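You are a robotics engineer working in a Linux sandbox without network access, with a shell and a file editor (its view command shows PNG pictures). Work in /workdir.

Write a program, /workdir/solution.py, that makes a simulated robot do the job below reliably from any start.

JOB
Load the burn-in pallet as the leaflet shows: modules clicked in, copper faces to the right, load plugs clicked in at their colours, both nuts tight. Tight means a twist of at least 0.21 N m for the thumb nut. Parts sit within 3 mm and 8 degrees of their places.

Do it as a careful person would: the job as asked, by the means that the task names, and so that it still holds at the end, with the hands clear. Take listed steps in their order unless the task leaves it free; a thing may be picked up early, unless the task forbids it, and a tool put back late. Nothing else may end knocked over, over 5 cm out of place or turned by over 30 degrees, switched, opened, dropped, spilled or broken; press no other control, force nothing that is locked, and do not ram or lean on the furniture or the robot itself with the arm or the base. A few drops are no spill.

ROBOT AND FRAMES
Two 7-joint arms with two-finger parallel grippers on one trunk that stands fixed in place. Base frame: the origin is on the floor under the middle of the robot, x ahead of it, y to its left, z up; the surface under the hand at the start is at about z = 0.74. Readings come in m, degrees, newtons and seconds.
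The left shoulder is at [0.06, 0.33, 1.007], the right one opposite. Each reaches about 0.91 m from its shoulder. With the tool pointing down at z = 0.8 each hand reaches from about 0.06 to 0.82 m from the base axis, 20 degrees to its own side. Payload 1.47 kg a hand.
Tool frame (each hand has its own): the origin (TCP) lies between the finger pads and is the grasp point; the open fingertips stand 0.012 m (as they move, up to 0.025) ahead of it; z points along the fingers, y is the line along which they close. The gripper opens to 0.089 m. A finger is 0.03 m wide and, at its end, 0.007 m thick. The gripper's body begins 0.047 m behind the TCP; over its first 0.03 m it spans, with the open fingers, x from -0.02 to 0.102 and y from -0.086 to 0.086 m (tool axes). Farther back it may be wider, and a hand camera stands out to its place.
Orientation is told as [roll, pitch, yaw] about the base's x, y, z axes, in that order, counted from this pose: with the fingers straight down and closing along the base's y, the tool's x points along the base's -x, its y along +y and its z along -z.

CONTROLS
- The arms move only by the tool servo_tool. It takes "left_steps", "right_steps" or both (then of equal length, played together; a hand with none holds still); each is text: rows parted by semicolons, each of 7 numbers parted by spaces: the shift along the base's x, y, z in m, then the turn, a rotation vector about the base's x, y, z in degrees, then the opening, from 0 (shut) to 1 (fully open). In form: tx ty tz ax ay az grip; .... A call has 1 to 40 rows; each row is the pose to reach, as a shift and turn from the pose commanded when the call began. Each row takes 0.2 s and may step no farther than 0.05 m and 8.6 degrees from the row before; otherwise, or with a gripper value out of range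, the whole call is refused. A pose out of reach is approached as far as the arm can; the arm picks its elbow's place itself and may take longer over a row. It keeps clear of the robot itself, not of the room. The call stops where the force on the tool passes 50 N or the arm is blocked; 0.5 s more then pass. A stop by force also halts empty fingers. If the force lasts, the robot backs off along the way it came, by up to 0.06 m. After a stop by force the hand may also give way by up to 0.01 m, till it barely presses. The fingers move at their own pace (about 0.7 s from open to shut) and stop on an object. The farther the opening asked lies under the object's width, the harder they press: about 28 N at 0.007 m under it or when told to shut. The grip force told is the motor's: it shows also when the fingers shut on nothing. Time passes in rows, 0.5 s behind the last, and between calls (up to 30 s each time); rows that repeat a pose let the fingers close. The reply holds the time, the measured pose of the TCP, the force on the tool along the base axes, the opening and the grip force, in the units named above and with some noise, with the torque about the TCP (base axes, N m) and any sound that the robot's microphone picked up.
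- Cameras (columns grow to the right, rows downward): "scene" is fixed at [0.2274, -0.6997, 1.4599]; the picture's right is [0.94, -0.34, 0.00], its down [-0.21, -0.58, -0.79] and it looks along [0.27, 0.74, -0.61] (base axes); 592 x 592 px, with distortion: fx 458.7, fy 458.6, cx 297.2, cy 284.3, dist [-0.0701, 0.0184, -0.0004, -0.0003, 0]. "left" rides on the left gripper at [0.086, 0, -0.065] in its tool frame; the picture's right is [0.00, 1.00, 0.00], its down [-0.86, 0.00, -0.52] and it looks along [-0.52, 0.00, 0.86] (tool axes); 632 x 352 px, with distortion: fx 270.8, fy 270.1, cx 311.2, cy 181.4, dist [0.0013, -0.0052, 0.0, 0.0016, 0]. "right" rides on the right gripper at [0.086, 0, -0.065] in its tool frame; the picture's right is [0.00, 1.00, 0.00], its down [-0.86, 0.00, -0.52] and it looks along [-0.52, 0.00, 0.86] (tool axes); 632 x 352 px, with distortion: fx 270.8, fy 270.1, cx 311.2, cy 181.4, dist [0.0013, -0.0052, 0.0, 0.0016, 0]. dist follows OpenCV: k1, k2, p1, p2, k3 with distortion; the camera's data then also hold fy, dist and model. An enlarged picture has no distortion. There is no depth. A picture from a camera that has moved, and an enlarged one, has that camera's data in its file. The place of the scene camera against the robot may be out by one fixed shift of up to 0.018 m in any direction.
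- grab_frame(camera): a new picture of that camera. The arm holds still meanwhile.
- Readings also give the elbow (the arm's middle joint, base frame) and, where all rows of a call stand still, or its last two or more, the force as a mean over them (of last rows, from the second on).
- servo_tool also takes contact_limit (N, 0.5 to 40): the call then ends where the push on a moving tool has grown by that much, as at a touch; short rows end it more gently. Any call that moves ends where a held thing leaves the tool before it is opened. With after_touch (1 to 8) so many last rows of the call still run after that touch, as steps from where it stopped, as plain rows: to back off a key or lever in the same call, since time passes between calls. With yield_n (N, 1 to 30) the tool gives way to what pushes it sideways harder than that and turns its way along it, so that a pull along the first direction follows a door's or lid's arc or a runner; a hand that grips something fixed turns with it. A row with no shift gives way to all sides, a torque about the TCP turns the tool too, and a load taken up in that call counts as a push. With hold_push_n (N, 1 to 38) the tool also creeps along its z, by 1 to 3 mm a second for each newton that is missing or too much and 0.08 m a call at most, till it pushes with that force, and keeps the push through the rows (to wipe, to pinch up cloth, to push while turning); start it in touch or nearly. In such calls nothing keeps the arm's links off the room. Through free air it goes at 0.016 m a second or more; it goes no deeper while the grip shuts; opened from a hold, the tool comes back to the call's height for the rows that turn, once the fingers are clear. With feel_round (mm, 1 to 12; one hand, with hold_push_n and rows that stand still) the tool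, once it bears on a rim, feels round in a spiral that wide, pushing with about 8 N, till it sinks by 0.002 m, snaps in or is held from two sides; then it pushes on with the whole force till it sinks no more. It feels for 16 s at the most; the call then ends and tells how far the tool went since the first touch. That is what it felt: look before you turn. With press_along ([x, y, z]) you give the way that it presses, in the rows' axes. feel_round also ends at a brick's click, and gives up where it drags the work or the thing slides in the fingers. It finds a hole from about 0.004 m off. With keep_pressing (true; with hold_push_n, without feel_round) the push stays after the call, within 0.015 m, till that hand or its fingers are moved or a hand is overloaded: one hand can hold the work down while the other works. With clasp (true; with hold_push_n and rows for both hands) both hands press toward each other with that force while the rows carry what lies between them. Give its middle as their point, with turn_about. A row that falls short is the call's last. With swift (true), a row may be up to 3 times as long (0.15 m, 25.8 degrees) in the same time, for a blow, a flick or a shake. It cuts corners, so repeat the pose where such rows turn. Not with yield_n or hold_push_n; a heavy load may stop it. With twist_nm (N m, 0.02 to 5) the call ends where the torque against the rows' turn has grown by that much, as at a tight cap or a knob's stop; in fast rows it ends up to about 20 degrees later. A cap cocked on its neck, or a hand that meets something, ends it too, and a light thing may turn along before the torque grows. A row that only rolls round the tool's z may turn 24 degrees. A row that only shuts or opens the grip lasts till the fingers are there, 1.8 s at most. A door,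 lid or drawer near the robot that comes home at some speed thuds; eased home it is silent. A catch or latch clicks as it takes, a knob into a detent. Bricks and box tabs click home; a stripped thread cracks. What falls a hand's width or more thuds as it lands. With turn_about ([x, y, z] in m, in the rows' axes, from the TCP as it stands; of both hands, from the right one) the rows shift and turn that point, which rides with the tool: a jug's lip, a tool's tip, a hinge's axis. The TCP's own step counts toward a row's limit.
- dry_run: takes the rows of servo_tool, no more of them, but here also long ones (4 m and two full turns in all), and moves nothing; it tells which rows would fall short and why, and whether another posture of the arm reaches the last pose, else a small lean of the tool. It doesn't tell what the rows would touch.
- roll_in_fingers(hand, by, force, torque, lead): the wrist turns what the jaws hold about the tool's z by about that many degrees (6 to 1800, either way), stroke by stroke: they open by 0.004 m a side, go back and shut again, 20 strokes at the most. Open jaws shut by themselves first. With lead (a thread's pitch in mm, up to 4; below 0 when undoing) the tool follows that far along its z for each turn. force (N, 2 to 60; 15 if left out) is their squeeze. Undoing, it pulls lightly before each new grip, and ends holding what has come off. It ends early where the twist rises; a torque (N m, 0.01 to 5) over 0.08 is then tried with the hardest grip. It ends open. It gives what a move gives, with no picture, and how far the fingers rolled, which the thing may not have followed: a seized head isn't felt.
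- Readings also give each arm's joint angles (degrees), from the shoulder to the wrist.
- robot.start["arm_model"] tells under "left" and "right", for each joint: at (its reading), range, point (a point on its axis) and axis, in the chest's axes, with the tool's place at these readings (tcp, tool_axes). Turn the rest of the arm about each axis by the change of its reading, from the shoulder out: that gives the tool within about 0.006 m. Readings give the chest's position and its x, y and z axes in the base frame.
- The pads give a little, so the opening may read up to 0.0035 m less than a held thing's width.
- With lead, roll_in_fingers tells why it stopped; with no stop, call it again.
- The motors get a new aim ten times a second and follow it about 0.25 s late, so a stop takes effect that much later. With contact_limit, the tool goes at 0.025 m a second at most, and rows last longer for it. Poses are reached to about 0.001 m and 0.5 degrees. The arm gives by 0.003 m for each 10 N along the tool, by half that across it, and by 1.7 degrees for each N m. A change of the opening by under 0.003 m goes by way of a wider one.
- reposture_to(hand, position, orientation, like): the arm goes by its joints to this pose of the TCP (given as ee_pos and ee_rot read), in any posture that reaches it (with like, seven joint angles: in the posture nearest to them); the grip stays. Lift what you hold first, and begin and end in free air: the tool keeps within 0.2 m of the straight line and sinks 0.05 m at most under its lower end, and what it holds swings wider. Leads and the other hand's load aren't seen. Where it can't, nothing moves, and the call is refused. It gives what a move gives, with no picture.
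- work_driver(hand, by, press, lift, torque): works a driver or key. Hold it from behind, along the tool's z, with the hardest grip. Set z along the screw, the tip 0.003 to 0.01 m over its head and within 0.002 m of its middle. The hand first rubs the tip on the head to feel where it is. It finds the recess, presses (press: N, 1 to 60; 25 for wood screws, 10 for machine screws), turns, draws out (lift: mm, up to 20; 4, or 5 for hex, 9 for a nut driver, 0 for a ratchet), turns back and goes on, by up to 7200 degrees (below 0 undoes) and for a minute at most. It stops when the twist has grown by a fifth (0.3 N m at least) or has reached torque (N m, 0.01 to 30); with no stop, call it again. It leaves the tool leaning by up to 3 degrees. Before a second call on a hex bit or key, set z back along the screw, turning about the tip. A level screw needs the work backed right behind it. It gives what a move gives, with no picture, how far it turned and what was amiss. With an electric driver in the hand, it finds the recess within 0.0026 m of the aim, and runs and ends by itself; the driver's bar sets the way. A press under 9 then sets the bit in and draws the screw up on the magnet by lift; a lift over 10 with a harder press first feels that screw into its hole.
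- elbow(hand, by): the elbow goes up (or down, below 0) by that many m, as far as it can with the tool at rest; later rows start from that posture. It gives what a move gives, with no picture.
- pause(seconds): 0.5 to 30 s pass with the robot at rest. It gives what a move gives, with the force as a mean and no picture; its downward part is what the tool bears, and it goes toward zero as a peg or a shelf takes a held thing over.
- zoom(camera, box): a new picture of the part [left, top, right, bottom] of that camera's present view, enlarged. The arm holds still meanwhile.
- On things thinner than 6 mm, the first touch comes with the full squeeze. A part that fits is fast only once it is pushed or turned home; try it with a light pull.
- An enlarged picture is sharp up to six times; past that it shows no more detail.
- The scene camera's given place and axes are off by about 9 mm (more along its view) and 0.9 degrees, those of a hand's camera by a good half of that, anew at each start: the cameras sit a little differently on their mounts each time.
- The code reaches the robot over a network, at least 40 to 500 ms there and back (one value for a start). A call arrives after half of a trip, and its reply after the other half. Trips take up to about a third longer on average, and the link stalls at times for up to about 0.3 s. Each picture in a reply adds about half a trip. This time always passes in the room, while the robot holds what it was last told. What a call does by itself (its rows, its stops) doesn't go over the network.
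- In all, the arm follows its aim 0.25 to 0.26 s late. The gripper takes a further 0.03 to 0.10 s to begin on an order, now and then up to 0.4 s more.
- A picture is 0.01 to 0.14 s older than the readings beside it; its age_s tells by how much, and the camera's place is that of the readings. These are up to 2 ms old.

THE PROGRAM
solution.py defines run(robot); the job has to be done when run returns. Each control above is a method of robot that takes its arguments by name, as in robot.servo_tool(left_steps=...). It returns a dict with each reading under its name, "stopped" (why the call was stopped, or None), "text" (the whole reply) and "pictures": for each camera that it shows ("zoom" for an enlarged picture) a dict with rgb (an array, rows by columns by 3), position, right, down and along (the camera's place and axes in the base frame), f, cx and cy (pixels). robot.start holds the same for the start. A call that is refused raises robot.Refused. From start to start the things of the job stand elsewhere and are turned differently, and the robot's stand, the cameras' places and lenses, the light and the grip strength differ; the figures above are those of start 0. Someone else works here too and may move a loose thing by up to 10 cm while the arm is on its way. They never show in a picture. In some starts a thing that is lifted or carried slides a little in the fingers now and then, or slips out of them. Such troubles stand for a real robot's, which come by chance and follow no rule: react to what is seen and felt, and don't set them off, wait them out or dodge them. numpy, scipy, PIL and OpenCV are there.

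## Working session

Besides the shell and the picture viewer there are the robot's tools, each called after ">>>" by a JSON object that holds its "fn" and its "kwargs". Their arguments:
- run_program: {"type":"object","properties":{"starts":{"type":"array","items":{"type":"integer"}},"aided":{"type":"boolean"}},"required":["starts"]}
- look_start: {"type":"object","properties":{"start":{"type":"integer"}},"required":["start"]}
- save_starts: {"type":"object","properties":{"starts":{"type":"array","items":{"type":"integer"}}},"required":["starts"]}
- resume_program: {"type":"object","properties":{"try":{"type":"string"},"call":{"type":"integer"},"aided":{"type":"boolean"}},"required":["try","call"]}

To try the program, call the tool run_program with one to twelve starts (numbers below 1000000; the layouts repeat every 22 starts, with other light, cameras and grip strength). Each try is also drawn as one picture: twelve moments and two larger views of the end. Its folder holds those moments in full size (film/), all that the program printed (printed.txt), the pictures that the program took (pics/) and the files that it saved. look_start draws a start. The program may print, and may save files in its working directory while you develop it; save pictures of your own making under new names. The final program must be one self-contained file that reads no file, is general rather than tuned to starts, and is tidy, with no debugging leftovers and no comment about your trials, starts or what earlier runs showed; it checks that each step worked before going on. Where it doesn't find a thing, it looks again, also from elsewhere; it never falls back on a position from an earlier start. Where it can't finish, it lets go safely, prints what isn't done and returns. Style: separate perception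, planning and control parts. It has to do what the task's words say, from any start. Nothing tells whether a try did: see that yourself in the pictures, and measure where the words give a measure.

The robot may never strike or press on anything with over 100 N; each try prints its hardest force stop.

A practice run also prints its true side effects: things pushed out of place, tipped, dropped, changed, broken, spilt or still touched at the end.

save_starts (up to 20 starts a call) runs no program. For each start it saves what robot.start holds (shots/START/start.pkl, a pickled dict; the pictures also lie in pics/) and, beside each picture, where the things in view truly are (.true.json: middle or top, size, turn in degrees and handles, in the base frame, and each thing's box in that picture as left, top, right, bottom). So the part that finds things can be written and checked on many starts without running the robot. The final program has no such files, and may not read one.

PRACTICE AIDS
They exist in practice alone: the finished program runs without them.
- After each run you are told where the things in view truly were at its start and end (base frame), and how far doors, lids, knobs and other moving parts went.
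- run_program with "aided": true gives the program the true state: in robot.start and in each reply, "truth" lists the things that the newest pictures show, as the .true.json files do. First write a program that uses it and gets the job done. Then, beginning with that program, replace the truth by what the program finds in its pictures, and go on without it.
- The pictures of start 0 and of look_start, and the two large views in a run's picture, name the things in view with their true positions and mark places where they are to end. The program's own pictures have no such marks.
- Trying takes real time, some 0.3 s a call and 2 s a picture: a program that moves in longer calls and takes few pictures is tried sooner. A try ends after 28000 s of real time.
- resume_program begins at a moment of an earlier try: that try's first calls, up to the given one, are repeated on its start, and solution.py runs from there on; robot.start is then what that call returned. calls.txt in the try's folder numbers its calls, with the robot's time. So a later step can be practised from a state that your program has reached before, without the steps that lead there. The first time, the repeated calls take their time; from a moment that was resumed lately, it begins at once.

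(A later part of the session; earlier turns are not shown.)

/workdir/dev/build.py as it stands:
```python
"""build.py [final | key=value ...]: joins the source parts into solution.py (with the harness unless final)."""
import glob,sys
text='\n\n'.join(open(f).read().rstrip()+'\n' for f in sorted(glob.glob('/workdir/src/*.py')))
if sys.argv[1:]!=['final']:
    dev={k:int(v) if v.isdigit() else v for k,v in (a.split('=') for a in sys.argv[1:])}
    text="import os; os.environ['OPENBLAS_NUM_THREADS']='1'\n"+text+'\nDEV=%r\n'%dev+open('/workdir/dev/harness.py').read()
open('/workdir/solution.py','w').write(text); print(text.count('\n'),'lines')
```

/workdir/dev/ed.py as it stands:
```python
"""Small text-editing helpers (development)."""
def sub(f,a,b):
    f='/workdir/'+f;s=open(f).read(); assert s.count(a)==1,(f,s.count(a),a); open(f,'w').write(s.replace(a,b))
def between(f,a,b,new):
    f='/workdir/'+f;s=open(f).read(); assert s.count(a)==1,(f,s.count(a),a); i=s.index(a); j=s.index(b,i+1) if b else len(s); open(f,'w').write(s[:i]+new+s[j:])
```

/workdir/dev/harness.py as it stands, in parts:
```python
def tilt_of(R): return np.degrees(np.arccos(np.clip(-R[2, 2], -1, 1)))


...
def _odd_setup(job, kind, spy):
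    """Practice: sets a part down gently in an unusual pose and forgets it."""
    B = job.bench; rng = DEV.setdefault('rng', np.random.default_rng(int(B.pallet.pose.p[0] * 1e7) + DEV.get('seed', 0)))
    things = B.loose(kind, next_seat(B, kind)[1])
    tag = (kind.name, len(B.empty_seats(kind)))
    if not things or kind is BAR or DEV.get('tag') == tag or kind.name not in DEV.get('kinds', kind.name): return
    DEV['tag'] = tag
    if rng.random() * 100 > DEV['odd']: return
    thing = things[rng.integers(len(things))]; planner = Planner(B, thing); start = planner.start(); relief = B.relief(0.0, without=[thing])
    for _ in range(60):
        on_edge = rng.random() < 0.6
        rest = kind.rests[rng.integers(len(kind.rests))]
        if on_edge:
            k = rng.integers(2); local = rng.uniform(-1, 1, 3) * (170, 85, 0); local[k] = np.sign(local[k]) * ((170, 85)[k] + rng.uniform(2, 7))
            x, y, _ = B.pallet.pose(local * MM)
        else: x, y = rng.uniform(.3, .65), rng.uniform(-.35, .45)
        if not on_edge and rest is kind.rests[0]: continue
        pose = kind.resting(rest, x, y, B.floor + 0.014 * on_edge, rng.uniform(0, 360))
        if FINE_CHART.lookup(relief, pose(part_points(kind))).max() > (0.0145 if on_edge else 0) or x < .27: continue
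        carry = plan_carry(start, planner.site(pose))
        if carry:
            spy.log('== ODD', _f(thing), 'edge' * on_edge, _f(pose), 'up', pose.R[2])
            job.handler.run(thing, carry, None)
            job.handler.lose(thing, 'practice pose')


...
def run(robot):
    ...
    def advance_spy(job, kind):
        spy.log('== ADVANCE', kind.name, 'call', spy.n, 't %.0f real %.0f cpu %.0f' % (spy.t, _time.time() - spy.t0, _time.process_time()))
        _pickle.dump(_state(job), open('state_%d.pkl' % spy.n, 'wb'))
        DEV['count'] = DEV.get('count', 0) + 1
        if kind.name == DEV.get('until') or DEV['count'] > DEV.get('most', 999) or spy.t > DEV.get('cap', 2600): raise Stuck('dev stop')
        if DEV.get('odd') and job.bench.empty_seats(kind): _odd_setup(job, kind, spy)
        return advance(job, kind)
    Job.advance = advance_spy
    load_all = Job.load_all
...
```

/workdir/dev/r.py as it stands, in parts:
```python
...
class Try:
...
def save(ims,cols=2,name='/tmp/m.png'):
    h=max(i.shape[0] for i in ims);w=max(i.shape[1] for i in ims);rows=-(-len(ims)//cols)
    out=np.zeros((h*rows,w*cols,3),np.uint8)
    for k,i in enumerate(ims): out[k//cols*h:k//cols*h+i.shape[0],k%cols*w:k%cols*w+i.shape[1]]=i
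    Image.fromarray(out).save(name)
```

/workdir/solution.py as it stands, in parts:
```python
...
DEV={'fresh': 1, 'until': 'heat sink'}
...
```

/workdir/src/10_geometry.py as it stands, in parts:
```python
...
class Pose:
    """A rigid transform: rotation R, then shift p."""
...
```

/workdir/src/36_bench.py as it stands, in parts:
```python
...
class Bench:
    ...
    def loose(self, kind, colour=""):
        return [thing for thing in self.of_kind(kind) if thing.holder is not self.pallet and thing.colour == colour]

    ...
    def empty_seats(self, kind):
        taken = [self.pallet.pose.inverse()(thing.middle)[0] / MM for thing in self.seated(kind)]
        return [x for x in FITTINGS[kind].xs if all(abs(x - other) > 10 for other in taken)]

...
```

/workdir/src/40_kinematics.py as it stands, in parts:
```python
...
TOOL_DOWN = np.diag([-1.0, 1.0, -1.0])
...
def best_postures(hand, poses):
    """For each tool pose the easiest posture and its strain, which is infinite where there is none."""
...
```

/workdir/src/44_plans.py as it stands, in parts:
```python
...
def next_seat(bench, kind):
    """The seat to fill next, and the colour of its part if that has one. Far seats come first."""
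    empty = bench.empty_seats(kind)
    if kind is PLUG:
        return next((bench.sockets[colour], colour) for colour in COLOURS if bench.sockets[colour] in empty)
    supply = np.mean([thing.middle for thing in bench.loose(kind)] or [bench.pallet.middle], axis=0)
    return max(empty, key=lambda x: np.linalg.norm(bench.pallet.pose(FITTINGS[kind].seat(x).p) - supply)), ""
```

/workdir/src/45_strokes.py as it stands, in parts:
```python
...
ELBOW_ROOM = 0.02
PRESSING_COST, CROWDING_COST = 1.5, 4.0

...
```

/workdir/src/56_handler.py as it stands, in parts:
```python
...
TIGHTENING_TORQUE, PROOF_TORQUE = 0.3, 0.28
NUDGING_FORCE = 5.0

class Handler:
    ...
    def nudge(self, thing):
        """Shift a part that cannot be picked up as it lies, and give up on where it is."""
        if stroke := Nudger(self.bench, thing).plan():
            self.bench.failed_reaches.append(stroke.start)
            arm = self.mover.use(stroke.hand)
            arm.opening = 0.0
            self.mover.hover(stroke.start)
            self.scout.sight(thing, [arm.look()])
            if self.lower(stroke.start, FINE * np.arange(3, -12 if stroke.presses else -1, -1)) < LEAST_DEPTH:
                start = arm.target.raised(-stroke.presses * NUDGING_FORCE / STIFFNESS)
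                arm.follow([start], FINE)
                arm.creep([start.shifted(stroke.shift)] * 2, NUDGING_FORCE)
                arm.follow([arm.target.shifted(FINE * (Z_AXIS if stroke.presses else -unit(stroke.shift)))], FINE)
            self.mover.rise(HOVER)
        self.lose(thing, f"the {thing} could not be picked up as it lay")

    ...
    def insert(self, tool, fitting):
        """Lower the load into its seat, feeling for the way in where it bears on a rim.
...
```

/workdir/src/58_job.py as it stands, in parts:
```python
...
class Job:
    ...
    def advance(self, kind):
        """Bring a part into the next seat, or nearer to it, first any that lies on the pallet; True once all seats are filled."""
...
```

```bash
cd /workdir; awk '/#130 /{f=1} f' runs/027_start4405/log.txt | grep -E "^(>|==|!!)|insert" | cut -c1-230 | sed -n 1,60p
```

```text
> set_down Stop(P(351.0 160.0 791.8 y180.0 t50.0) o58)
== ADVANCE power module call 139 t 521 real 286 cpu 55
> run power module@P(527.4 368.8 739.6 y-52.6 t0.0) Carry(fit left w20 c0.9 Stop(P(526.1 367.8 783.5 y37.4 t10.0) o36) Stop(P(617.9 -66.8 801.5 y-1.3 t10.0) o36)) 52
> fit Stop(P(617.9 -66.8 801.5 y-1.3 t10.0) o36) 52
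  = insert 0.000 off [ 0.7  0.4 -0. ] clicks 2 cpu0.0
== ADVANCE power module call 154 t 556 real 309 cpu 56
> run power module@P(553.3 282.7 739.6 y-114.2 t0.0) Carry(fit left w20 c0.3 Stop(P(553.3 282.7 780.1 y155.8 t0.0) o36) Stop(P(621.0 -14.7 798.1 y178.7 t0.0) o36)) 0
> fit Stop(P(621.0 -14.7 798.1 y178.7 t0.0) o36) 0
  = insert 0.000 off [ 0.4 -0.4 -0.4] clicks 3 cpu0.0
== ADVANCE power module call 169 t 593 real 333 cpu 56
> run power module@P(737.8 349.5 739.6 y102.4 t0.0) Carry(fit left w20 c0.8 Stop(P(737.8 349.5 780.1 y-167.6 t0.0) o36) Stop(P(621.9 37.3 798.1 y-1.2 t0.0) o36)) -52
> fit Stop(P(621.9 37.3 798.1 y-1.2 t0.0) o36) -52
  = insert 0.000 off [ 0.4  0.2 -0. ] clicks 4 cpu0.0
== ADVANCE power module call 185 t 627 real 360 cpu 57
> run power module@P(330.0 181.0 784.6 y180.0 t90.0) Carry(fit left w20 c3.9 Stop(P(330.0 138.9 791.0 y-90.0 t60.0) o36) Stop(P(617.0 89.1 799.7 y-1.3 t30.0) o36)) -104
> fit Stop(P(617.0 89.1 799.7 y-1.3 t30.0) o36) -104
  = insert 0.000 off [0.1 0.3 0.7] clicks 5 cpu0.0
== ADVANCE power module call 202 t 679 real 397 cpu 57
== ADVANCE heat sink call 202 t 679 real 397 cpu 57
> park 
== MEM 461
== END t 691 real 403 cpu 57
```

```bash
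cd /workdir/dev; cat > z2.py <<'EOF'
from r import *
import collections
rows=[]
for d in sorted(glob.glob('/workdir/runs/02[0-27]*/replies.pkl')):
    T=Try(d.split('/')[-2]);prev={}
    for n,(name,kw,r) in T.calls.items():
        if name=='zoom': continue
        h=kw.get('hand') or ('left' if 'left_steps' in kw else 'right')
        P=Pose(r[h+'_ee_pos'],Rotation.from_euler('xyz',r[h+'_ee_rot'],degrees=True).as_matrix()@TOOL_DOWN);q=np.array(r[h+'_joint angles'])
        if name=='servo_tool' and kw[h+'_steps'].count(';')<4 and h in prev: continue
        b=best_postures(h,[P])[0][0];tw=q[5]<b[5]-50
        if h in prev and not prev[h][0] and name=='servo_tool' and 'contact_limit' not in kw: rows.append((tw,min(b[5],prev[h][1]),tilt_of(P.R),prev[h][2],r[h+'_gripper_width']<.002,r[h+'_elbow'][2]))
        prev[h]=(tw,b[5],tilt_of(P.R))
R=np.array(rows,float)
for shut in (1,0):
  for lo,hi in ((-90,-10),(-10,0),(0,5),(5,10),(10,15),(15,20),(20,30),(30,180)):
    m=(R[:,1]>=lo)&(R[:,1]<hi)&(R[:,4]==shut);print(shut,lo,hi,m.sum(),int(R[m,0].sum()),'low elbow %.2f'%R[m,5].min(initial=9))
m=R[:,4]==1
for t in (10,31,44,55):
    k=m&(abs(R[:,2]-t)<2);print(t,k.sum(),R[k,0].sum(),np.percentile(R[k,1],[10,50,90]))
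EOF
OMP_NUM_THREADS=1 python3 -u z2.py
```

```text
1 -90 -10 87 4 low elbow 1.08
1 -10 0 373 61 low elbow 0.98
1 0 5 34 4 low elbow 1.05
1 5 10 81 7 low elbow 0.99
1 10 15 104 6 low elbow 0.99
1 15 20 90 3 low elbow 1.00
1 20 30 559 4 low elbow 0.96
1 30 180 827 2 low elbow 0.91
0 -90 -10 90 3 low elbow 1.02
0 -10 0 70 6 low elbow 0.97
0 0 5 22 0 low elbow 0.99
0 5 10 24 0 low elbow 1.02
0 10 15 42 2 low elbow 1.06
0 15 20 37 0 low elbow 0.96
0 20 30 94 0 low elbow 1.03
0 30 180 1122 0 low elbow 1.00
10 531 4.0 [-5.6547 50.8377 72.3283]
31 591 14.0 [ 9.9432 23.4802 43.5923]
44 196 8.0 [-6.8162 33.3733 69.6831]
55 399 25.0 [-8.7624 -5.4614 13.0451]
```

```bash
cd /workdir; python3 - <<'EOF'
import sys; sys.path.insert(0,'dev')
from ed import *
sub('src/45_strokes.py','PRESSING_COST, CROWDING_COST = 1.5, 4.0','PRESSING_COST, CROWDING_COST = 2.5, 4.0')
sub('src/56_handler.py','NUDGING_FORCE = 5.0','PRESSING_FORCE, NUDGING_FORCE = 3.5, 8.0')
sub('src/56_handler.py','-stroke.presses * NUDGING_FORCE','-stroke.presses * PRESSING_FORCE')
EOF
grep -l "not in its seat" runs/*/log.txt; for f in $(grep -l "not in its seat" runs/02*/log.txt runs/019*/log.txt); do echo == $f; grep -B16 "not in its seat" $f | grep -v zoom | cut -c1-200; done | head -90
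```

```text
runs/018_start4/log.txt
runs/019_start11/log.txt
runs/020_start16/log.txt
runs/020_start18/log.txt
== runs/020_start16/log.txt
  = squared_by_pads actual d[ 0.1  0.5 -0.7] r[ 0.   0.1 -0.1] kept d[ 0.1  0.  -0.7] r[0.  0.1 0. ] cpu0.0
  #175 412s servo r n4  [ 408.1 -297.2  822. ] [0.0, 0.0, -86.3] F [0.4 0.  0.5] w41.3 q  
> fit Stop(P(489.1 79.6 829.0 y148.0 t0.0) o57) 0
  #176 417s servo r n21  [489.1  81.7 922.6] [0.1, -0.2, 148.3] F [-0.1 -0.4 -0.5] w40.6 q [ 23  28  25  88 -13  65  83] 
  #177 419s servo r n6 contact=3.0 [489.4  80.2 902.3] [0.2, -0.2, 147.9] F [-0.4 -0.1 -1.1] w40.6 q  
  = pose_in_fingers n 385 same cpu0.4
  = look_at_load heat sink truth-est [-0.4  0.2 -4.1] yaw -32.0 tilt 0 cpu0.4
  = follow_pallet True d[-0.4 -0.2  0. ] r[0.  0.  0.1] sup 0.76 n 555
  #179 424s servo r n25 contact=3.0 [488.2  79.8 833.8] [0.1, -0.1, 147.9] F [0.3 0.3 0.8] w40.6 q [ 23  34  24  95 -16  54  86] ["stopped in row 20 (right hand): the force on the tool changed by as m
  #180 442s servo r n3 hold_pu=8 feel_ro=4 [490.6  80.1 833.7] [0.0, -0.6, 149.1] F [ 0.1 -0.6  7.3] w40.6 q  ['the right tool went since the first touch: [0.0019, 0.0002, 0.0001]']
  #181 442s servo r n1  [489.4  78.3 833.8] [-0.1, -0.6, 149.0] F [-3.6  3.5 -1.6] w40.6 q  
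  #182 444s servo r n8 contact=3.0 [489.4  78.4 833.5] [0.0, -0.6, 149.0] F [-0.6  0.  -0.2] w40.6 q  ["stopped in row 5 (right hand): the force on the tool changed by as much as was asked; the comman
  = insert 0.005 off [-1.5  0.8  4.8] clicks 0 cpu0.1
  #183 445s servo r n2  [489.4  78.4 833.5] [0.0, -0.6, 149.0] F [-0.   0.3 -0.3] w57.4 q  
  #184 447s servo r n6  [489.2  79.5 863.3] [0.0, -0.6, 149.0] F [-0.1 -0.7 -0.1] w57.4 q  
!! MISHAP the heat sink is not in its seat [488.6  79.5 792.7]
--
  #238 592s servo r n4  [ 756.8 -152.6  826.9] [-0.2, -9.9, 5.3] F [ 0.6  0.  -0.7] w40.5 q  
> fit Stop(P(578.5 22.7 831.1 y148.4 t10.0) o57) -104
  #239 598s servo r n26  [626.1 -24.  929.6] [-5.2, -1.4, -153.6] F [ 0.8 -0.3 -0.8] w40.5 q [24 38  3 68  3 74  0] 
  #240 600s servo r n9  [580.   22.6 929.5] [0.0, -9.8, 148.3] F [ 0.1  0.2 -0.5] w40.5 q  
  #241 602s servo r n7 contact=3.0 [579.6  21.9 905.3] [0.0, -9.8, 148.4] F [ 0.7  0.2 -1.8] w40.5 q  
  = pose_in_fingers n 334 same cpu0.4
  = look_at_load heat sink truth-est [-1.4  0.7 -3.6] yaw -32.0 tilt 1 cpu0.4
  = follow_pallet True d[0.4 1.3 0. ] r[ 0.   0.  -0.3] sup 0.77 n 620
  #243 608s servo r n25 contact=3.0 [578.8  23.6 836.6] [0.0, -9.7, 147.8] F [0.9 0.6 0.5] w40.5 q [33 41 -3 78 12 65 57] ["stopped in row 20 (right hand): the force on the tool changed by as much as 
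  #244 625s servo r n3 hold_pu=8 feel_ro=4 [580.9  24.3 835.9] [0.0, -10.4, 148.3] F [ 0.6 -0.7  7.2] w40.5 q  ['the right tool went since the first touch: [0.0017, 0.0006, -0.0003]']
  #245 626s servo r n1  [581.   24.2 836. ] [-0.1, -10.4, 148.3] F [-2.8  2.3  1.2] w40.5 q  
  #246 627s servo r n7 contact=3.0 [580.8  24.3 836.1] [-0.1, -10.4, 148.3] F [-0.1  0.3  0.8] w40.5 q  ["stopped in row 3 (right hand): the force on the tool changed by as much as was asked; the comm
  = insert 0.004 off [-1.9 -1.6  3.8] clicks 0 cpu0.1
  #247 628s servo r n2  [580.7  24.3 836. ] [-0.1, -10.4, 148.3] F [ 0.2 -0.3  0. ] w57.3 q  
  #248 630s servo r n6  [580.1  24.6 866. ] [-0.1, -10.4, 148.3] F [-0.5 -0.3 -0.7] w57.3 q  
!! MISHAP the heat sink is not in its seat [577.   24.5 792.7]
== runs/020_start18/log.txt
  = squared_by_pads actual d[0.2 0.5 0.3] r[ 0.   0.  -0.3] kept d[0.2 0.  0.3] r[0. 0. 0.] cpu0.0
  #159 356s servo l n4  [ 484.7 -207.   825. ] [0.0, 10.0, 106.8] F [-0.4 -0.4 -0.9] w40.7 q  
> fit Stop(P(590.5 142.3 831.1 y87.5 t10.0) o57) 0
  #160 359s servo l n14  [590.9 143.  926.4] [0.0, 10.1, 87.6] F [ 0.2 -0.7 -0.3] w40.7 q [-43  48  79  99 -41  69 -48] 
  #161 361s servo l n6 contact=3.0 [590.3 142.2 904.8] [0.0, 10.1, 87.6] F [-0.5 -0.7 -0.2] w40.7 q  
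  = pose_in_fingers n 345 same cpu0.4
  = look_at_load heat sink truth-est [-0.8 -0.9 -3.9] yaw -92.0 tilt 1 cpu0.4
  = follow_pallet True d[0.1 0.  0. ] r[0. 0. 0.] sup 0.81 n 647
  #163 366s servo l n25 contact=3.0 [590.1 142.4 835.5] [0.0, 10.1, 87.6] F [-0.8 -0.6  0. ] w40.7 q [-40  53  71 104 -48  59 -45] ["stopped in row 21 (left hand): the force on the tool changed by as 
  #164 384s servo l n3 hold_pu=8 feel_ro=4 [588.  142.  835.4] [-0.8, 9.4, 87.8] F [0.1 0.4 7.2] w40.7 q  ['the left tool went since the first touch: [-0.0023, -0.0003, -0.0002]']
  #165 384s servo l n1  [587.5 142.2 835.7] [-1.1, 9.5, 87.7] F [ 8.2  3.6 -1.2] w40.7 q  
  #166 386s servo l n8 contact=3.0 [587.7 142.3 835.7] [-1.1, 9.5, 87.7] F [ 0.4  0.6 -0.3] w40.7 q  ["stopped in row 5 (left hand): the force on the tool changed by as much as was asked; the commande
  = insert 0.004 off [ 0.5 -2.4  4.1] clicks 5 cpu0.0
  #167 387s servo l n2  [587.6 142.2 835.7] [-1.1, 9.5, 87.7] F [-0.   0.   0.3] w57.3 q  
  #168 389s servo l n6  [587.2 142.  866.2] [-1.1, 9.5, 87.7] F [ 0.1 -0.1  1.4] w57.3 q  
!! MISHAP the heat sink is not in its seat [590.5 140.6 792.8]
== runs/019_start11/log.txt
  = squared_by_pads actual d[-0.3 -0.3 -1. ] r[ 0.  -0.1  0.1] kept d[-0.3  0.  -1. ] r[ 0.  -0.1  0. ] cpu0.0
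  #150 392s servo l n4  [ 489.5 -219.3  823.9] [0.1, 10.1, 130.6] F [ 0.   0.1 -1.1] w40.7 q  
> fit Stop(P(532.8 191.5 830.9 y114.3 t10.0) o57) -52
  #151 396s servo l n15  [535.  191.9 919.8] [0.0, 9.8, 114.5] F [-0.3  0.6 -1. ] w40.7 q [-65  39  89 120 -39  57 -23] 
  #152 398s servo l n6 contact=3.0 [532.2 191.7 901.1] [0.0, 9.8, 114.5] F [-0.2 -0.6 -0.8] w40.7 q  
  = pose_in_fingers n 349 same cpu0.0
  = look_at_load heat sink truth-est [-0.  -0.4  0.1] yaw -66.0 tilt 0 cpu0.0
  = follow_pallet True d[ 0.2 -0.1  0. ] r[0.  0.  0.1] sup 0.81 n 600
  #154 404s servo l n25 contact=3.0 [532.7 191.8 834.9] [-0.1, 10.2, 114.4] F [-0.2 -0.7  0.2] w40.7 q [-58  42  76 125 -47  46 -19] ["stopped in row 21 (left hand): the force on the tool changed by a
  #155 421s servo l n3 hold_pu=8 feel_ro=4 [532.1 188.8 834.1] [-0.3, 10.2, 114.7] F [-0.6  0.9  7.2] w40.7 q  ['the left tool went since the first touch: [-0.0005, -0.0027, -0.0006]']
  #156 422s servo l n1  [531.3 190.3 836.2] [-0.4, 10.4, 114.7] F [ 2.7  0.4 -1.3] w40.7 q  
  #157 424s servo l n9 contact=3.0 [531.5 190.3 834.4] [-0.2, 10.4, 114.7] F [ 2.4 -1.4 -1.2] w40.7 q  ["stopped in row 5 (left hand): the force on the tool changed by as much as was asked; the comman
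  = insert 0.006 off [ 0.3 -1.5  4.7] clicks 5 cpu0.1
  #158 426s servo l n2  [530.2 190.5 834.5] [0.0, 9.9, 114.7] F [ 0.4 -0.2 -0.1] w57.2 q  
  #159 428s servo l n6  [530.8 189.8 864.3] [-0.1, 9.9, 114.7] F [ 0.7  0.3 -0.5] w57.2 q  
!! MISHAP the heat sink is not in its seat [533.6 189.8 792.5]
--
  = squared_by_pads actual d[0.4 0.1 0.9] r[-0.1  0.1  0.1] kept d[0.4 0.  0.9] r[0.  0.1 0. ] cpu0.0
  #178 498s servo l n4  [ 419.3 -236.1  822.7] [-0.1, -0.1, 105.5] F [-0.7  0.9 -1.1] w40.9 q  
> fit Stop(P(555.2 142.4 828.8 y114.3 t0.0) o57) 0
  #179 503s servo l n14  [555.3 142.8 922.5] [-0.1, 0.1, 114.4] F [ 0.1 -0.4 -1.4] w40.9 q [-118  -18  134  107   15   60  -55] 
  #180 506s servo l n6 contact=3.0 [555.  141.8 902.2] [-0.1, 0.1, 114.4] F [ 0.5 -0.1 -0.8] w40.9 q  
  = pose_in_fingers n 365 same cpu0.3
  = look_at_load heat sink truth-est [-0.6  0.8 -4. ] yaw -66.0 tilt 0 cpu0.3
  = follow_pallet True d[-0.  0.  0.] r[0. 0. 0.] sup 0.82 n 601
  #182 512s servo l n25 contact=3.0 [554.  142.1 834.4] [-0.1, 0.1, 114.4] F [ 0.8 -0.9  0.8] w40.9 q [-120  -26  138  112   23   49  -61] ["stopped in row 21 (left hand): the force on the tool change
  #183 529s servo l n3 hold_pu=8 feel_ro=4 [553.8 140.3 834.4] [-0.5, -0.7, 113.7] F [ 0.2 -0.3  7.3] w40.9 q  ['the left tool went since the first touch: [-0.0003, -0.002, 0.0002]']
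  #184 530s servo l n1  [553.3 140.2 834.7] [-1.0, -0.7, 113.5] F [ 7.4  5.6 -4.6] w40.9 q  
  #185 532s servo l n8 contact=3.0 [553.3 140.5 834.6] [-1.0, -0.7, 113.5] F [-0.5 -0.5 -0.2] w40.9 q  ["stopped in row 4 (left hand): the force on the tool changed by as much as was asked; the comman
  = insert 0.005 off [ 1.5 -2.3  5.1] clicks 5 cpu0.1
  #186 533s servo l n2  [553.3 140.1 834.9] [-1.0, -0.7, 113.4] F [0.  0.3 0.2] w57.0 q  
  #187 536s servo l n6  [552.6 141.3 864.6] [-1.0, -0.7, 113.4] F [-0.7  0.3 -0.5] w57.0 q  
!! MISHAP the heat sink is not in its seat [555.2 142.4 792.5]
```

```bash
cd /workdir; cat runs/024_start1104/printed.txt; cat dev/ends.py; python3 dev/ends.py runs/024_start1104 runs/024_start3318 runs/024_start5514 runs/024_start6606
```

```text
Trouble: the heat sink is not in its seat.
Trouble: the heat sink is not where it was.
Trouble: the sleeve slipped out of the fingers.
Trouble: the thumb nut slipped out of the fingers.
The pallet is loaded.
"""Enlarged end views of tries."""
import sys,glob,numpy as np,cv2
from PIL import Image
ims=[]
for d in sys.argv[1:]:
    fs=sorted(glob.glob(d+'/film/*scene*.png')) or sorted(glob.glob(d+'/film/*.png'))
    im=np.array(Image.open(fs[-1]).convert('RGB')) if fs else np.array(Image.open(d+'/film.png').convert('RGB'))[400:600,1020:1220]
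    h=cv2.cvtColor(im,cv2.COLOR_RGB2HSV);m=np.uint8((h[...,0]>55)&(h[...,0]<85)&(h[...,1]>130)&(h[...,2]>30));k=im.shape[0]//40
    n,l,st,c=cv2.connectedComponentsWithStats(cv2.dilate(m,np.ones((k,k))));u,v=c[1+st[1:,4].argmax()];s=int(im.shape[0]*.4)
    im=cv2.resize(cv2.getRectSubPix(im,(s,s),(float(u),float(v-s*.05))),(520,520),interpolation=cv2.INTER_CUBIC);cv2.putText(im,d.split('/')[-1],(4,16),0,.6,(255,255,0),2);ims.append(im)
ims+=[ims[0]*0]*(-len(ims)%3)
Image.fromarray(np.vstack([np.hstack(ims[i:i+3]) for i in range(0,len(ims),3)])).save('/tmp/ends.png')
```

View /tmp/ends.png

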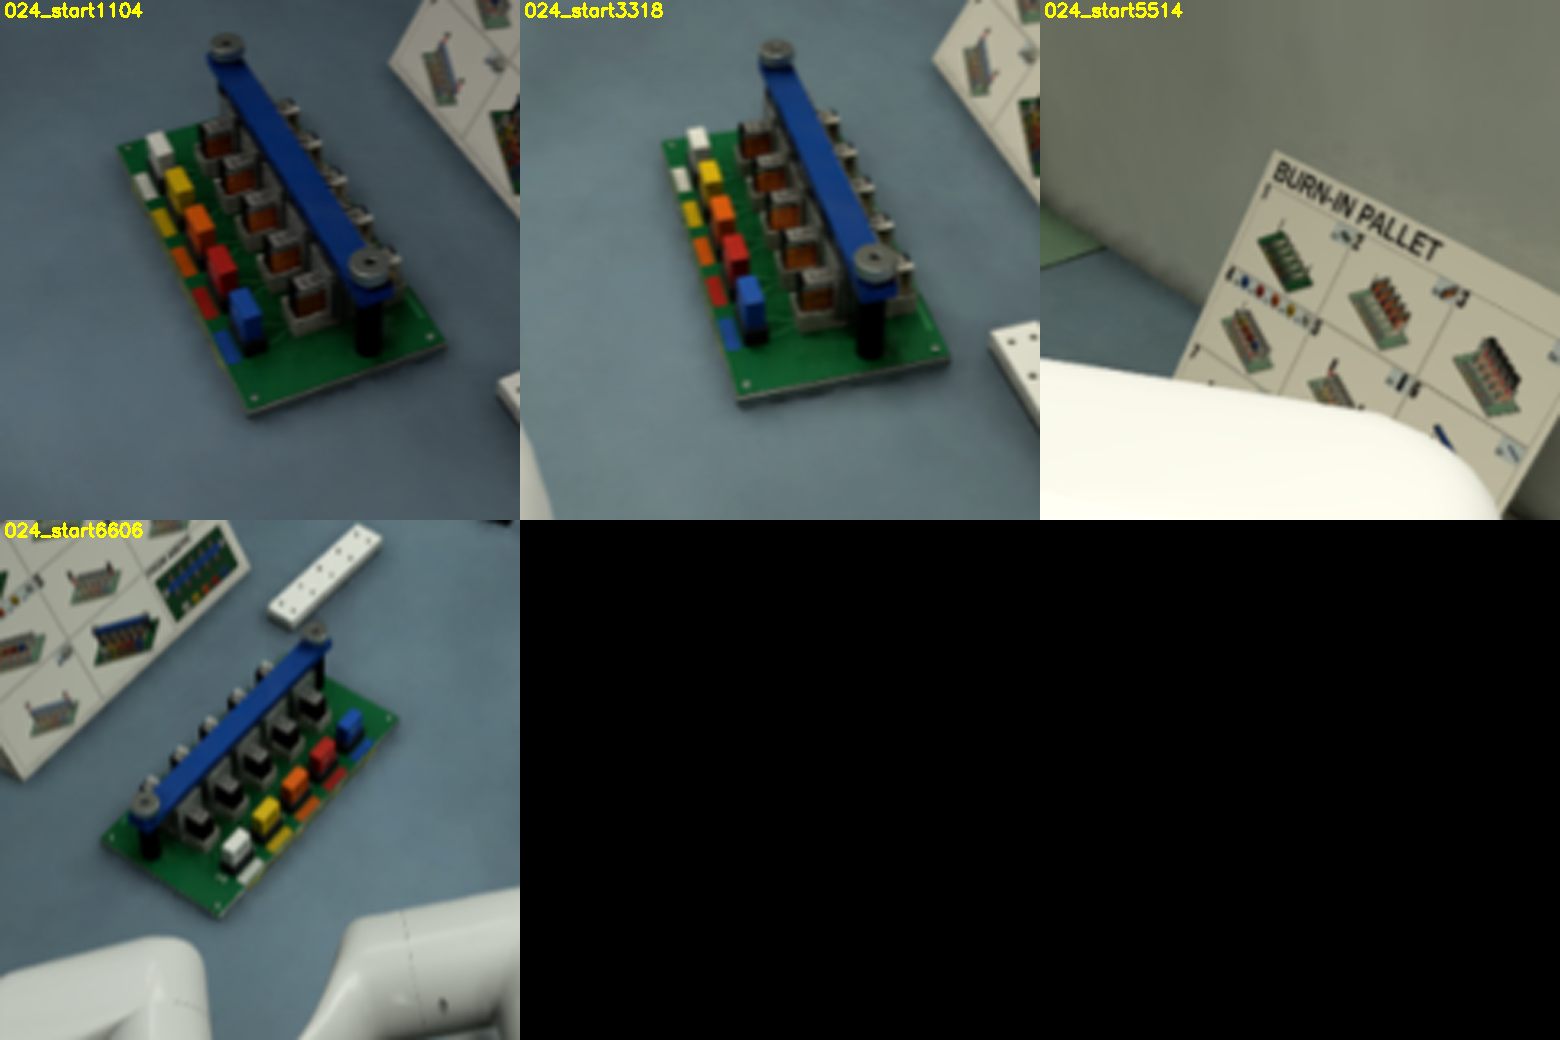

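```bash
cd /workdir; cat > dev/lasts.py <<'EOF'
"""The last hand pictures of tries."""
import sys,glob,numpy as np,cv2,os
from PIL import Image
rows=[]
for d in sys.argv[1:]:
    fs=sorted(glob.glob(d+'/pics/*_zoom.png'),key=lambda p:int(os.path.basename(p).split('_')[0]))[-3:]
    im=np.hstack([np.array(Image.open(f).convert('RGB'))[:351] for f in fs]);cv2.putText(im,d.split('/')[-1],(4,16),0,.6,(255,255,0),2);rows.append(im)
Image.fromarray(np.vstack(rows)).save('/tmp/lasts.png')
EOF
python3 dev/lasts.py runs/024_start5514
python3 - <<'EOF'
import sys; sys.path.insert(0,'dev')
from ed import *
sub('dev/harness.py',"""        return advance(job, kind)
""","""        B = job.bench
        if DEV.get('nudge') and len(B.empty_seats(kind)) in (1, 4) and DEV.get('ntag') != (kind.name, len(B.empty_seats(kind))):
            things = B.loose(kind, next_seat(B, kind)[1])
            if things:
                DEV['ntag'] = (kind.name, len(B.empty_seats(kind)))
                job.handler.nudge(min(things, key=lambda t: np.linalg.norm(t.middle - B.pallet.middle)))
        return advance(job, kind)
""")
EOF
python3 dev/build.py nudge=1 odd=25 cap=4000
```

```text
3209 lines
```

View /tmp/lasts.png

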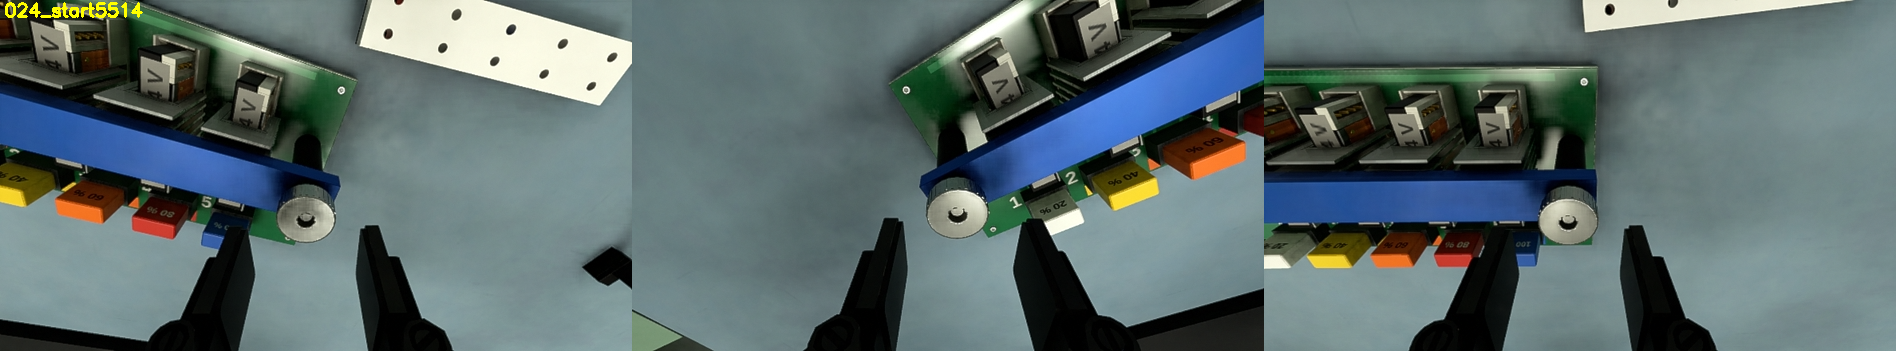

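>>> {"fn": "run_program", "kwargs": {"starts": [9,12], "aided": true}}

```text
start 9: the program ran to its end; ended at 2452 s after 839 calls; force stops 0; side effects: none; picture: runs/028_start9/film.png
truly, at the start (base frame, m): burn-in pallet middle [0.577, 0.081, 0.793], turned -90.0 degrees; locking bar middle [0.739, 0.097, 0.746], turned -94.0 degrees; heat sink middle [0.829, -0.228, 0.767], turned -122.0 degrees; heat sink middle [0.433, -0.276, 0.767], turned -11.0 degrees; heat sink middle [0.563, -0.37, 0.767], turned -17.0 degrees; heat sink middle [0.562, -0.195, 0.767], turned -82.0 degrees; heat sink middle [0.428, -0.151, 0.767], turned -128.0 degrees; long sleeve middle [0.668, 0.499, 0.773], turned 65.0 degrees; long sleeve middle [0.726, 0.458, 0.773], turned 19.0 degrees; power module middle [0.397, 0.182, 0.761], turned -88.0 degrees; power module middle [0.55, 0.353, 0.761], turned -76.0 degrees; power module middle [0.449, 0.442, 0.761], turned -83.0 degrees; power module middle [0.668, 0.314, 0.761], turned -109.0 degrees; power module middle [0.571, 0.421, 0.761], turned -108.0 degrees; white load plug middle [0.704, -0.176, 0.768], turned 3.0 degrees; yellow load plug middle [0.673, -0.377, 0.748], turned 23.0 degrees
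truly, at the end (base frame, m): burn-in pallet middle [0.577, 0.081, 0.793], turned -90.0 degrees; locking bar middle [0.602, 0.081, 0.826], turned -90.0 degrees; heat sink middle [0.601, -0.023, 0.793], turned -90.0 degrees; heat sink middle [0.602, 0.134, 0.793], turned -90.0 degrees; heat sink middle [0.602, 0.081, 0.793], turned 90.0 degrees; heat sink middle [0.602, 0.029, 0.793], turned -90.0 degrees; heat sink middle [0.602, 0.185, 0.793], turned -90.0 degrees; long sleeve middle [0.602, -0.068, 0.787], turned -40.0 degrees; long sleeve middle [0.602, 0.231, 0.787], turned -101.0 degrees; power module middle [0.602, 0.185, 0.779], turned -90.0 degrees; power module middle [0.602, -0.023, 0.779], turned -90.0 degrees; power module middle [0.602, 0.133, 0.779], turned -90.0 degrees; power module middle [0.602, 0.029, 0.779], turned -90.0 degrees; power module middle [0.602, 0.081, 0.779], turned -90.0 degrees; white load plug middle [0.519, 0.185, 0.777], turned 90.0 degrees; yellow load plug middle [0.519, 0.133, 0.777], turned 90.0 degrees
Trouble: the power module could not be picked up as it lay.
Trouble: practice pose.
Trouble: the power module could not be picked up as it lay.
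Trouble: practice pose.
Trouble: the heat sink could not be picked up as it lay.
Trouble: the heat sink could not be picked up as it lay.
Trouble: practice pose.
Trouble: the red load plug could not be picked up as it lay.
Trouble: practice pose.
Trouble: the white load plug could not be picked up as it lay.
Trouble: the sleeve could not be picked up as it lay.
Trouble: the locking bar could not be picked up as it lay.
Trouble: the thumb nut could not be picked up as it lay.
The pallet is loaded.

start 12: the program ran to its end; ended at 2540 s after 979 calls; force stops 0; side effects: none; picture: runs/028_start12/film.png
truly, at the start (base frame, m): burn-in pallet middle [0.583, 0.08, 0.793], turned -90.0 degrees; locking bar middle [0.739, 0.092, 0.746], turned -96.0 degrees; heat sink middle [0.342, -0.175, 0.767], turned -82.0 degrees; heat sink middle [0.37, 0.003, 0.767], turned 62.0 degrees; heat sink middle [0.445, -0.254, 0.767], turned 46.0 degrees; heat sink middle [0.551, -0.157, 0.767], turned 49.0 degrees; heat sink middle [0.619, -0.215, 0.767], turned 93.0 degrees; long sleeve middle [0.492, 0.398, 0.773], turned -64.0 degrees; long sleeve middle [0.639, 0.388, 0.773], turned 115.0 degrees; power module middle [0.435, 0.253, 0.761], turned -90.0 degrees; power module middle [0.421, 0.43, 0.761], turned 26.0 degrees; power module middle [0.58, 0.458, 0.761], turned 17.0 degrees; power module middle [0.686, 0.301, 0.761], turned -89.0 degrees; power module middle [0.712, 0.344, 0.761], turned -86.0 degrees; white load plug middle [0.698, -0.177, 0.768], turned 0.0 degrees; yellow load plug middle [0.698, -0.253, 0.768], turned 0.0 degrees
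truly, at the end (base frame, m): burn-in pallet middle [0.582, 0.08, 0.793], turned -90.0 degrees; locking bar middle [0.607, 0.081, 0.826], turned -90.0 degrees; heat sink middle [0.608, 0.184, 0.793], turned -90.0 degrees; heat sink middle [0.608, 0.132, 0.793], turned 90.0 degrees; heat sink middle [0.608, -0.023, 0.793], turned -90.0 degrees; heat sink middle [0.607, 0.08, 0.793], turned 90.0 degrees; heat sink middle [0.607, 0.029, 0.793], turned 90.0 degrees; long sleeve middle [0.607, 0.231, 0.787], turned 132.0 degrees; long sleeve middle [0.607, -0.07, 0.787], turned 25.0 degrees; power module middle [0.608, -0.023, 0.779], turned -90.0 degrees; power module middle [0.607, 0.184, 0.779], turned -90.0 degrees; power module middle [0.607, 0.132, 0.779], turned -90.0 degrees; power module middle [0.608, 0.028, 0.779], turned -90.0 degrees; power module middle [0.607, 0.08, 0.779], turned -90.0 degrees; white load plug middle [0.524, 0.184, 0.777], turned 90.0 degrees; yellow load plug middle [0.524, 0.132, 0.777], turned 90.0 degrees
Trouble: the power module could not be picked up as it lay.
Trouble: practice pose.
Trouble: the power module could not be picked up as it lay.
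Trouble: the heat sink could not be picked up as it lay.
Trouble: the heat sink is not where it was.
Trouble: practice pose.
Trouble: the heat sink could not be picked up as it lay.
Trouble: practice pose.
Trouble: the red load plug could not be picked up as it lay.
Trouble: practice pose.
Trouble: the white load plug could not be picked up as it lay.
Trouble: practice pose.
Trouble: the sleeve could not be picked up as it lay.
Trouble: the locking bar could not be picked up as it lay.
Trouble: the thumb nut could not be picked up as it lay.
The pallet is loaded.
```

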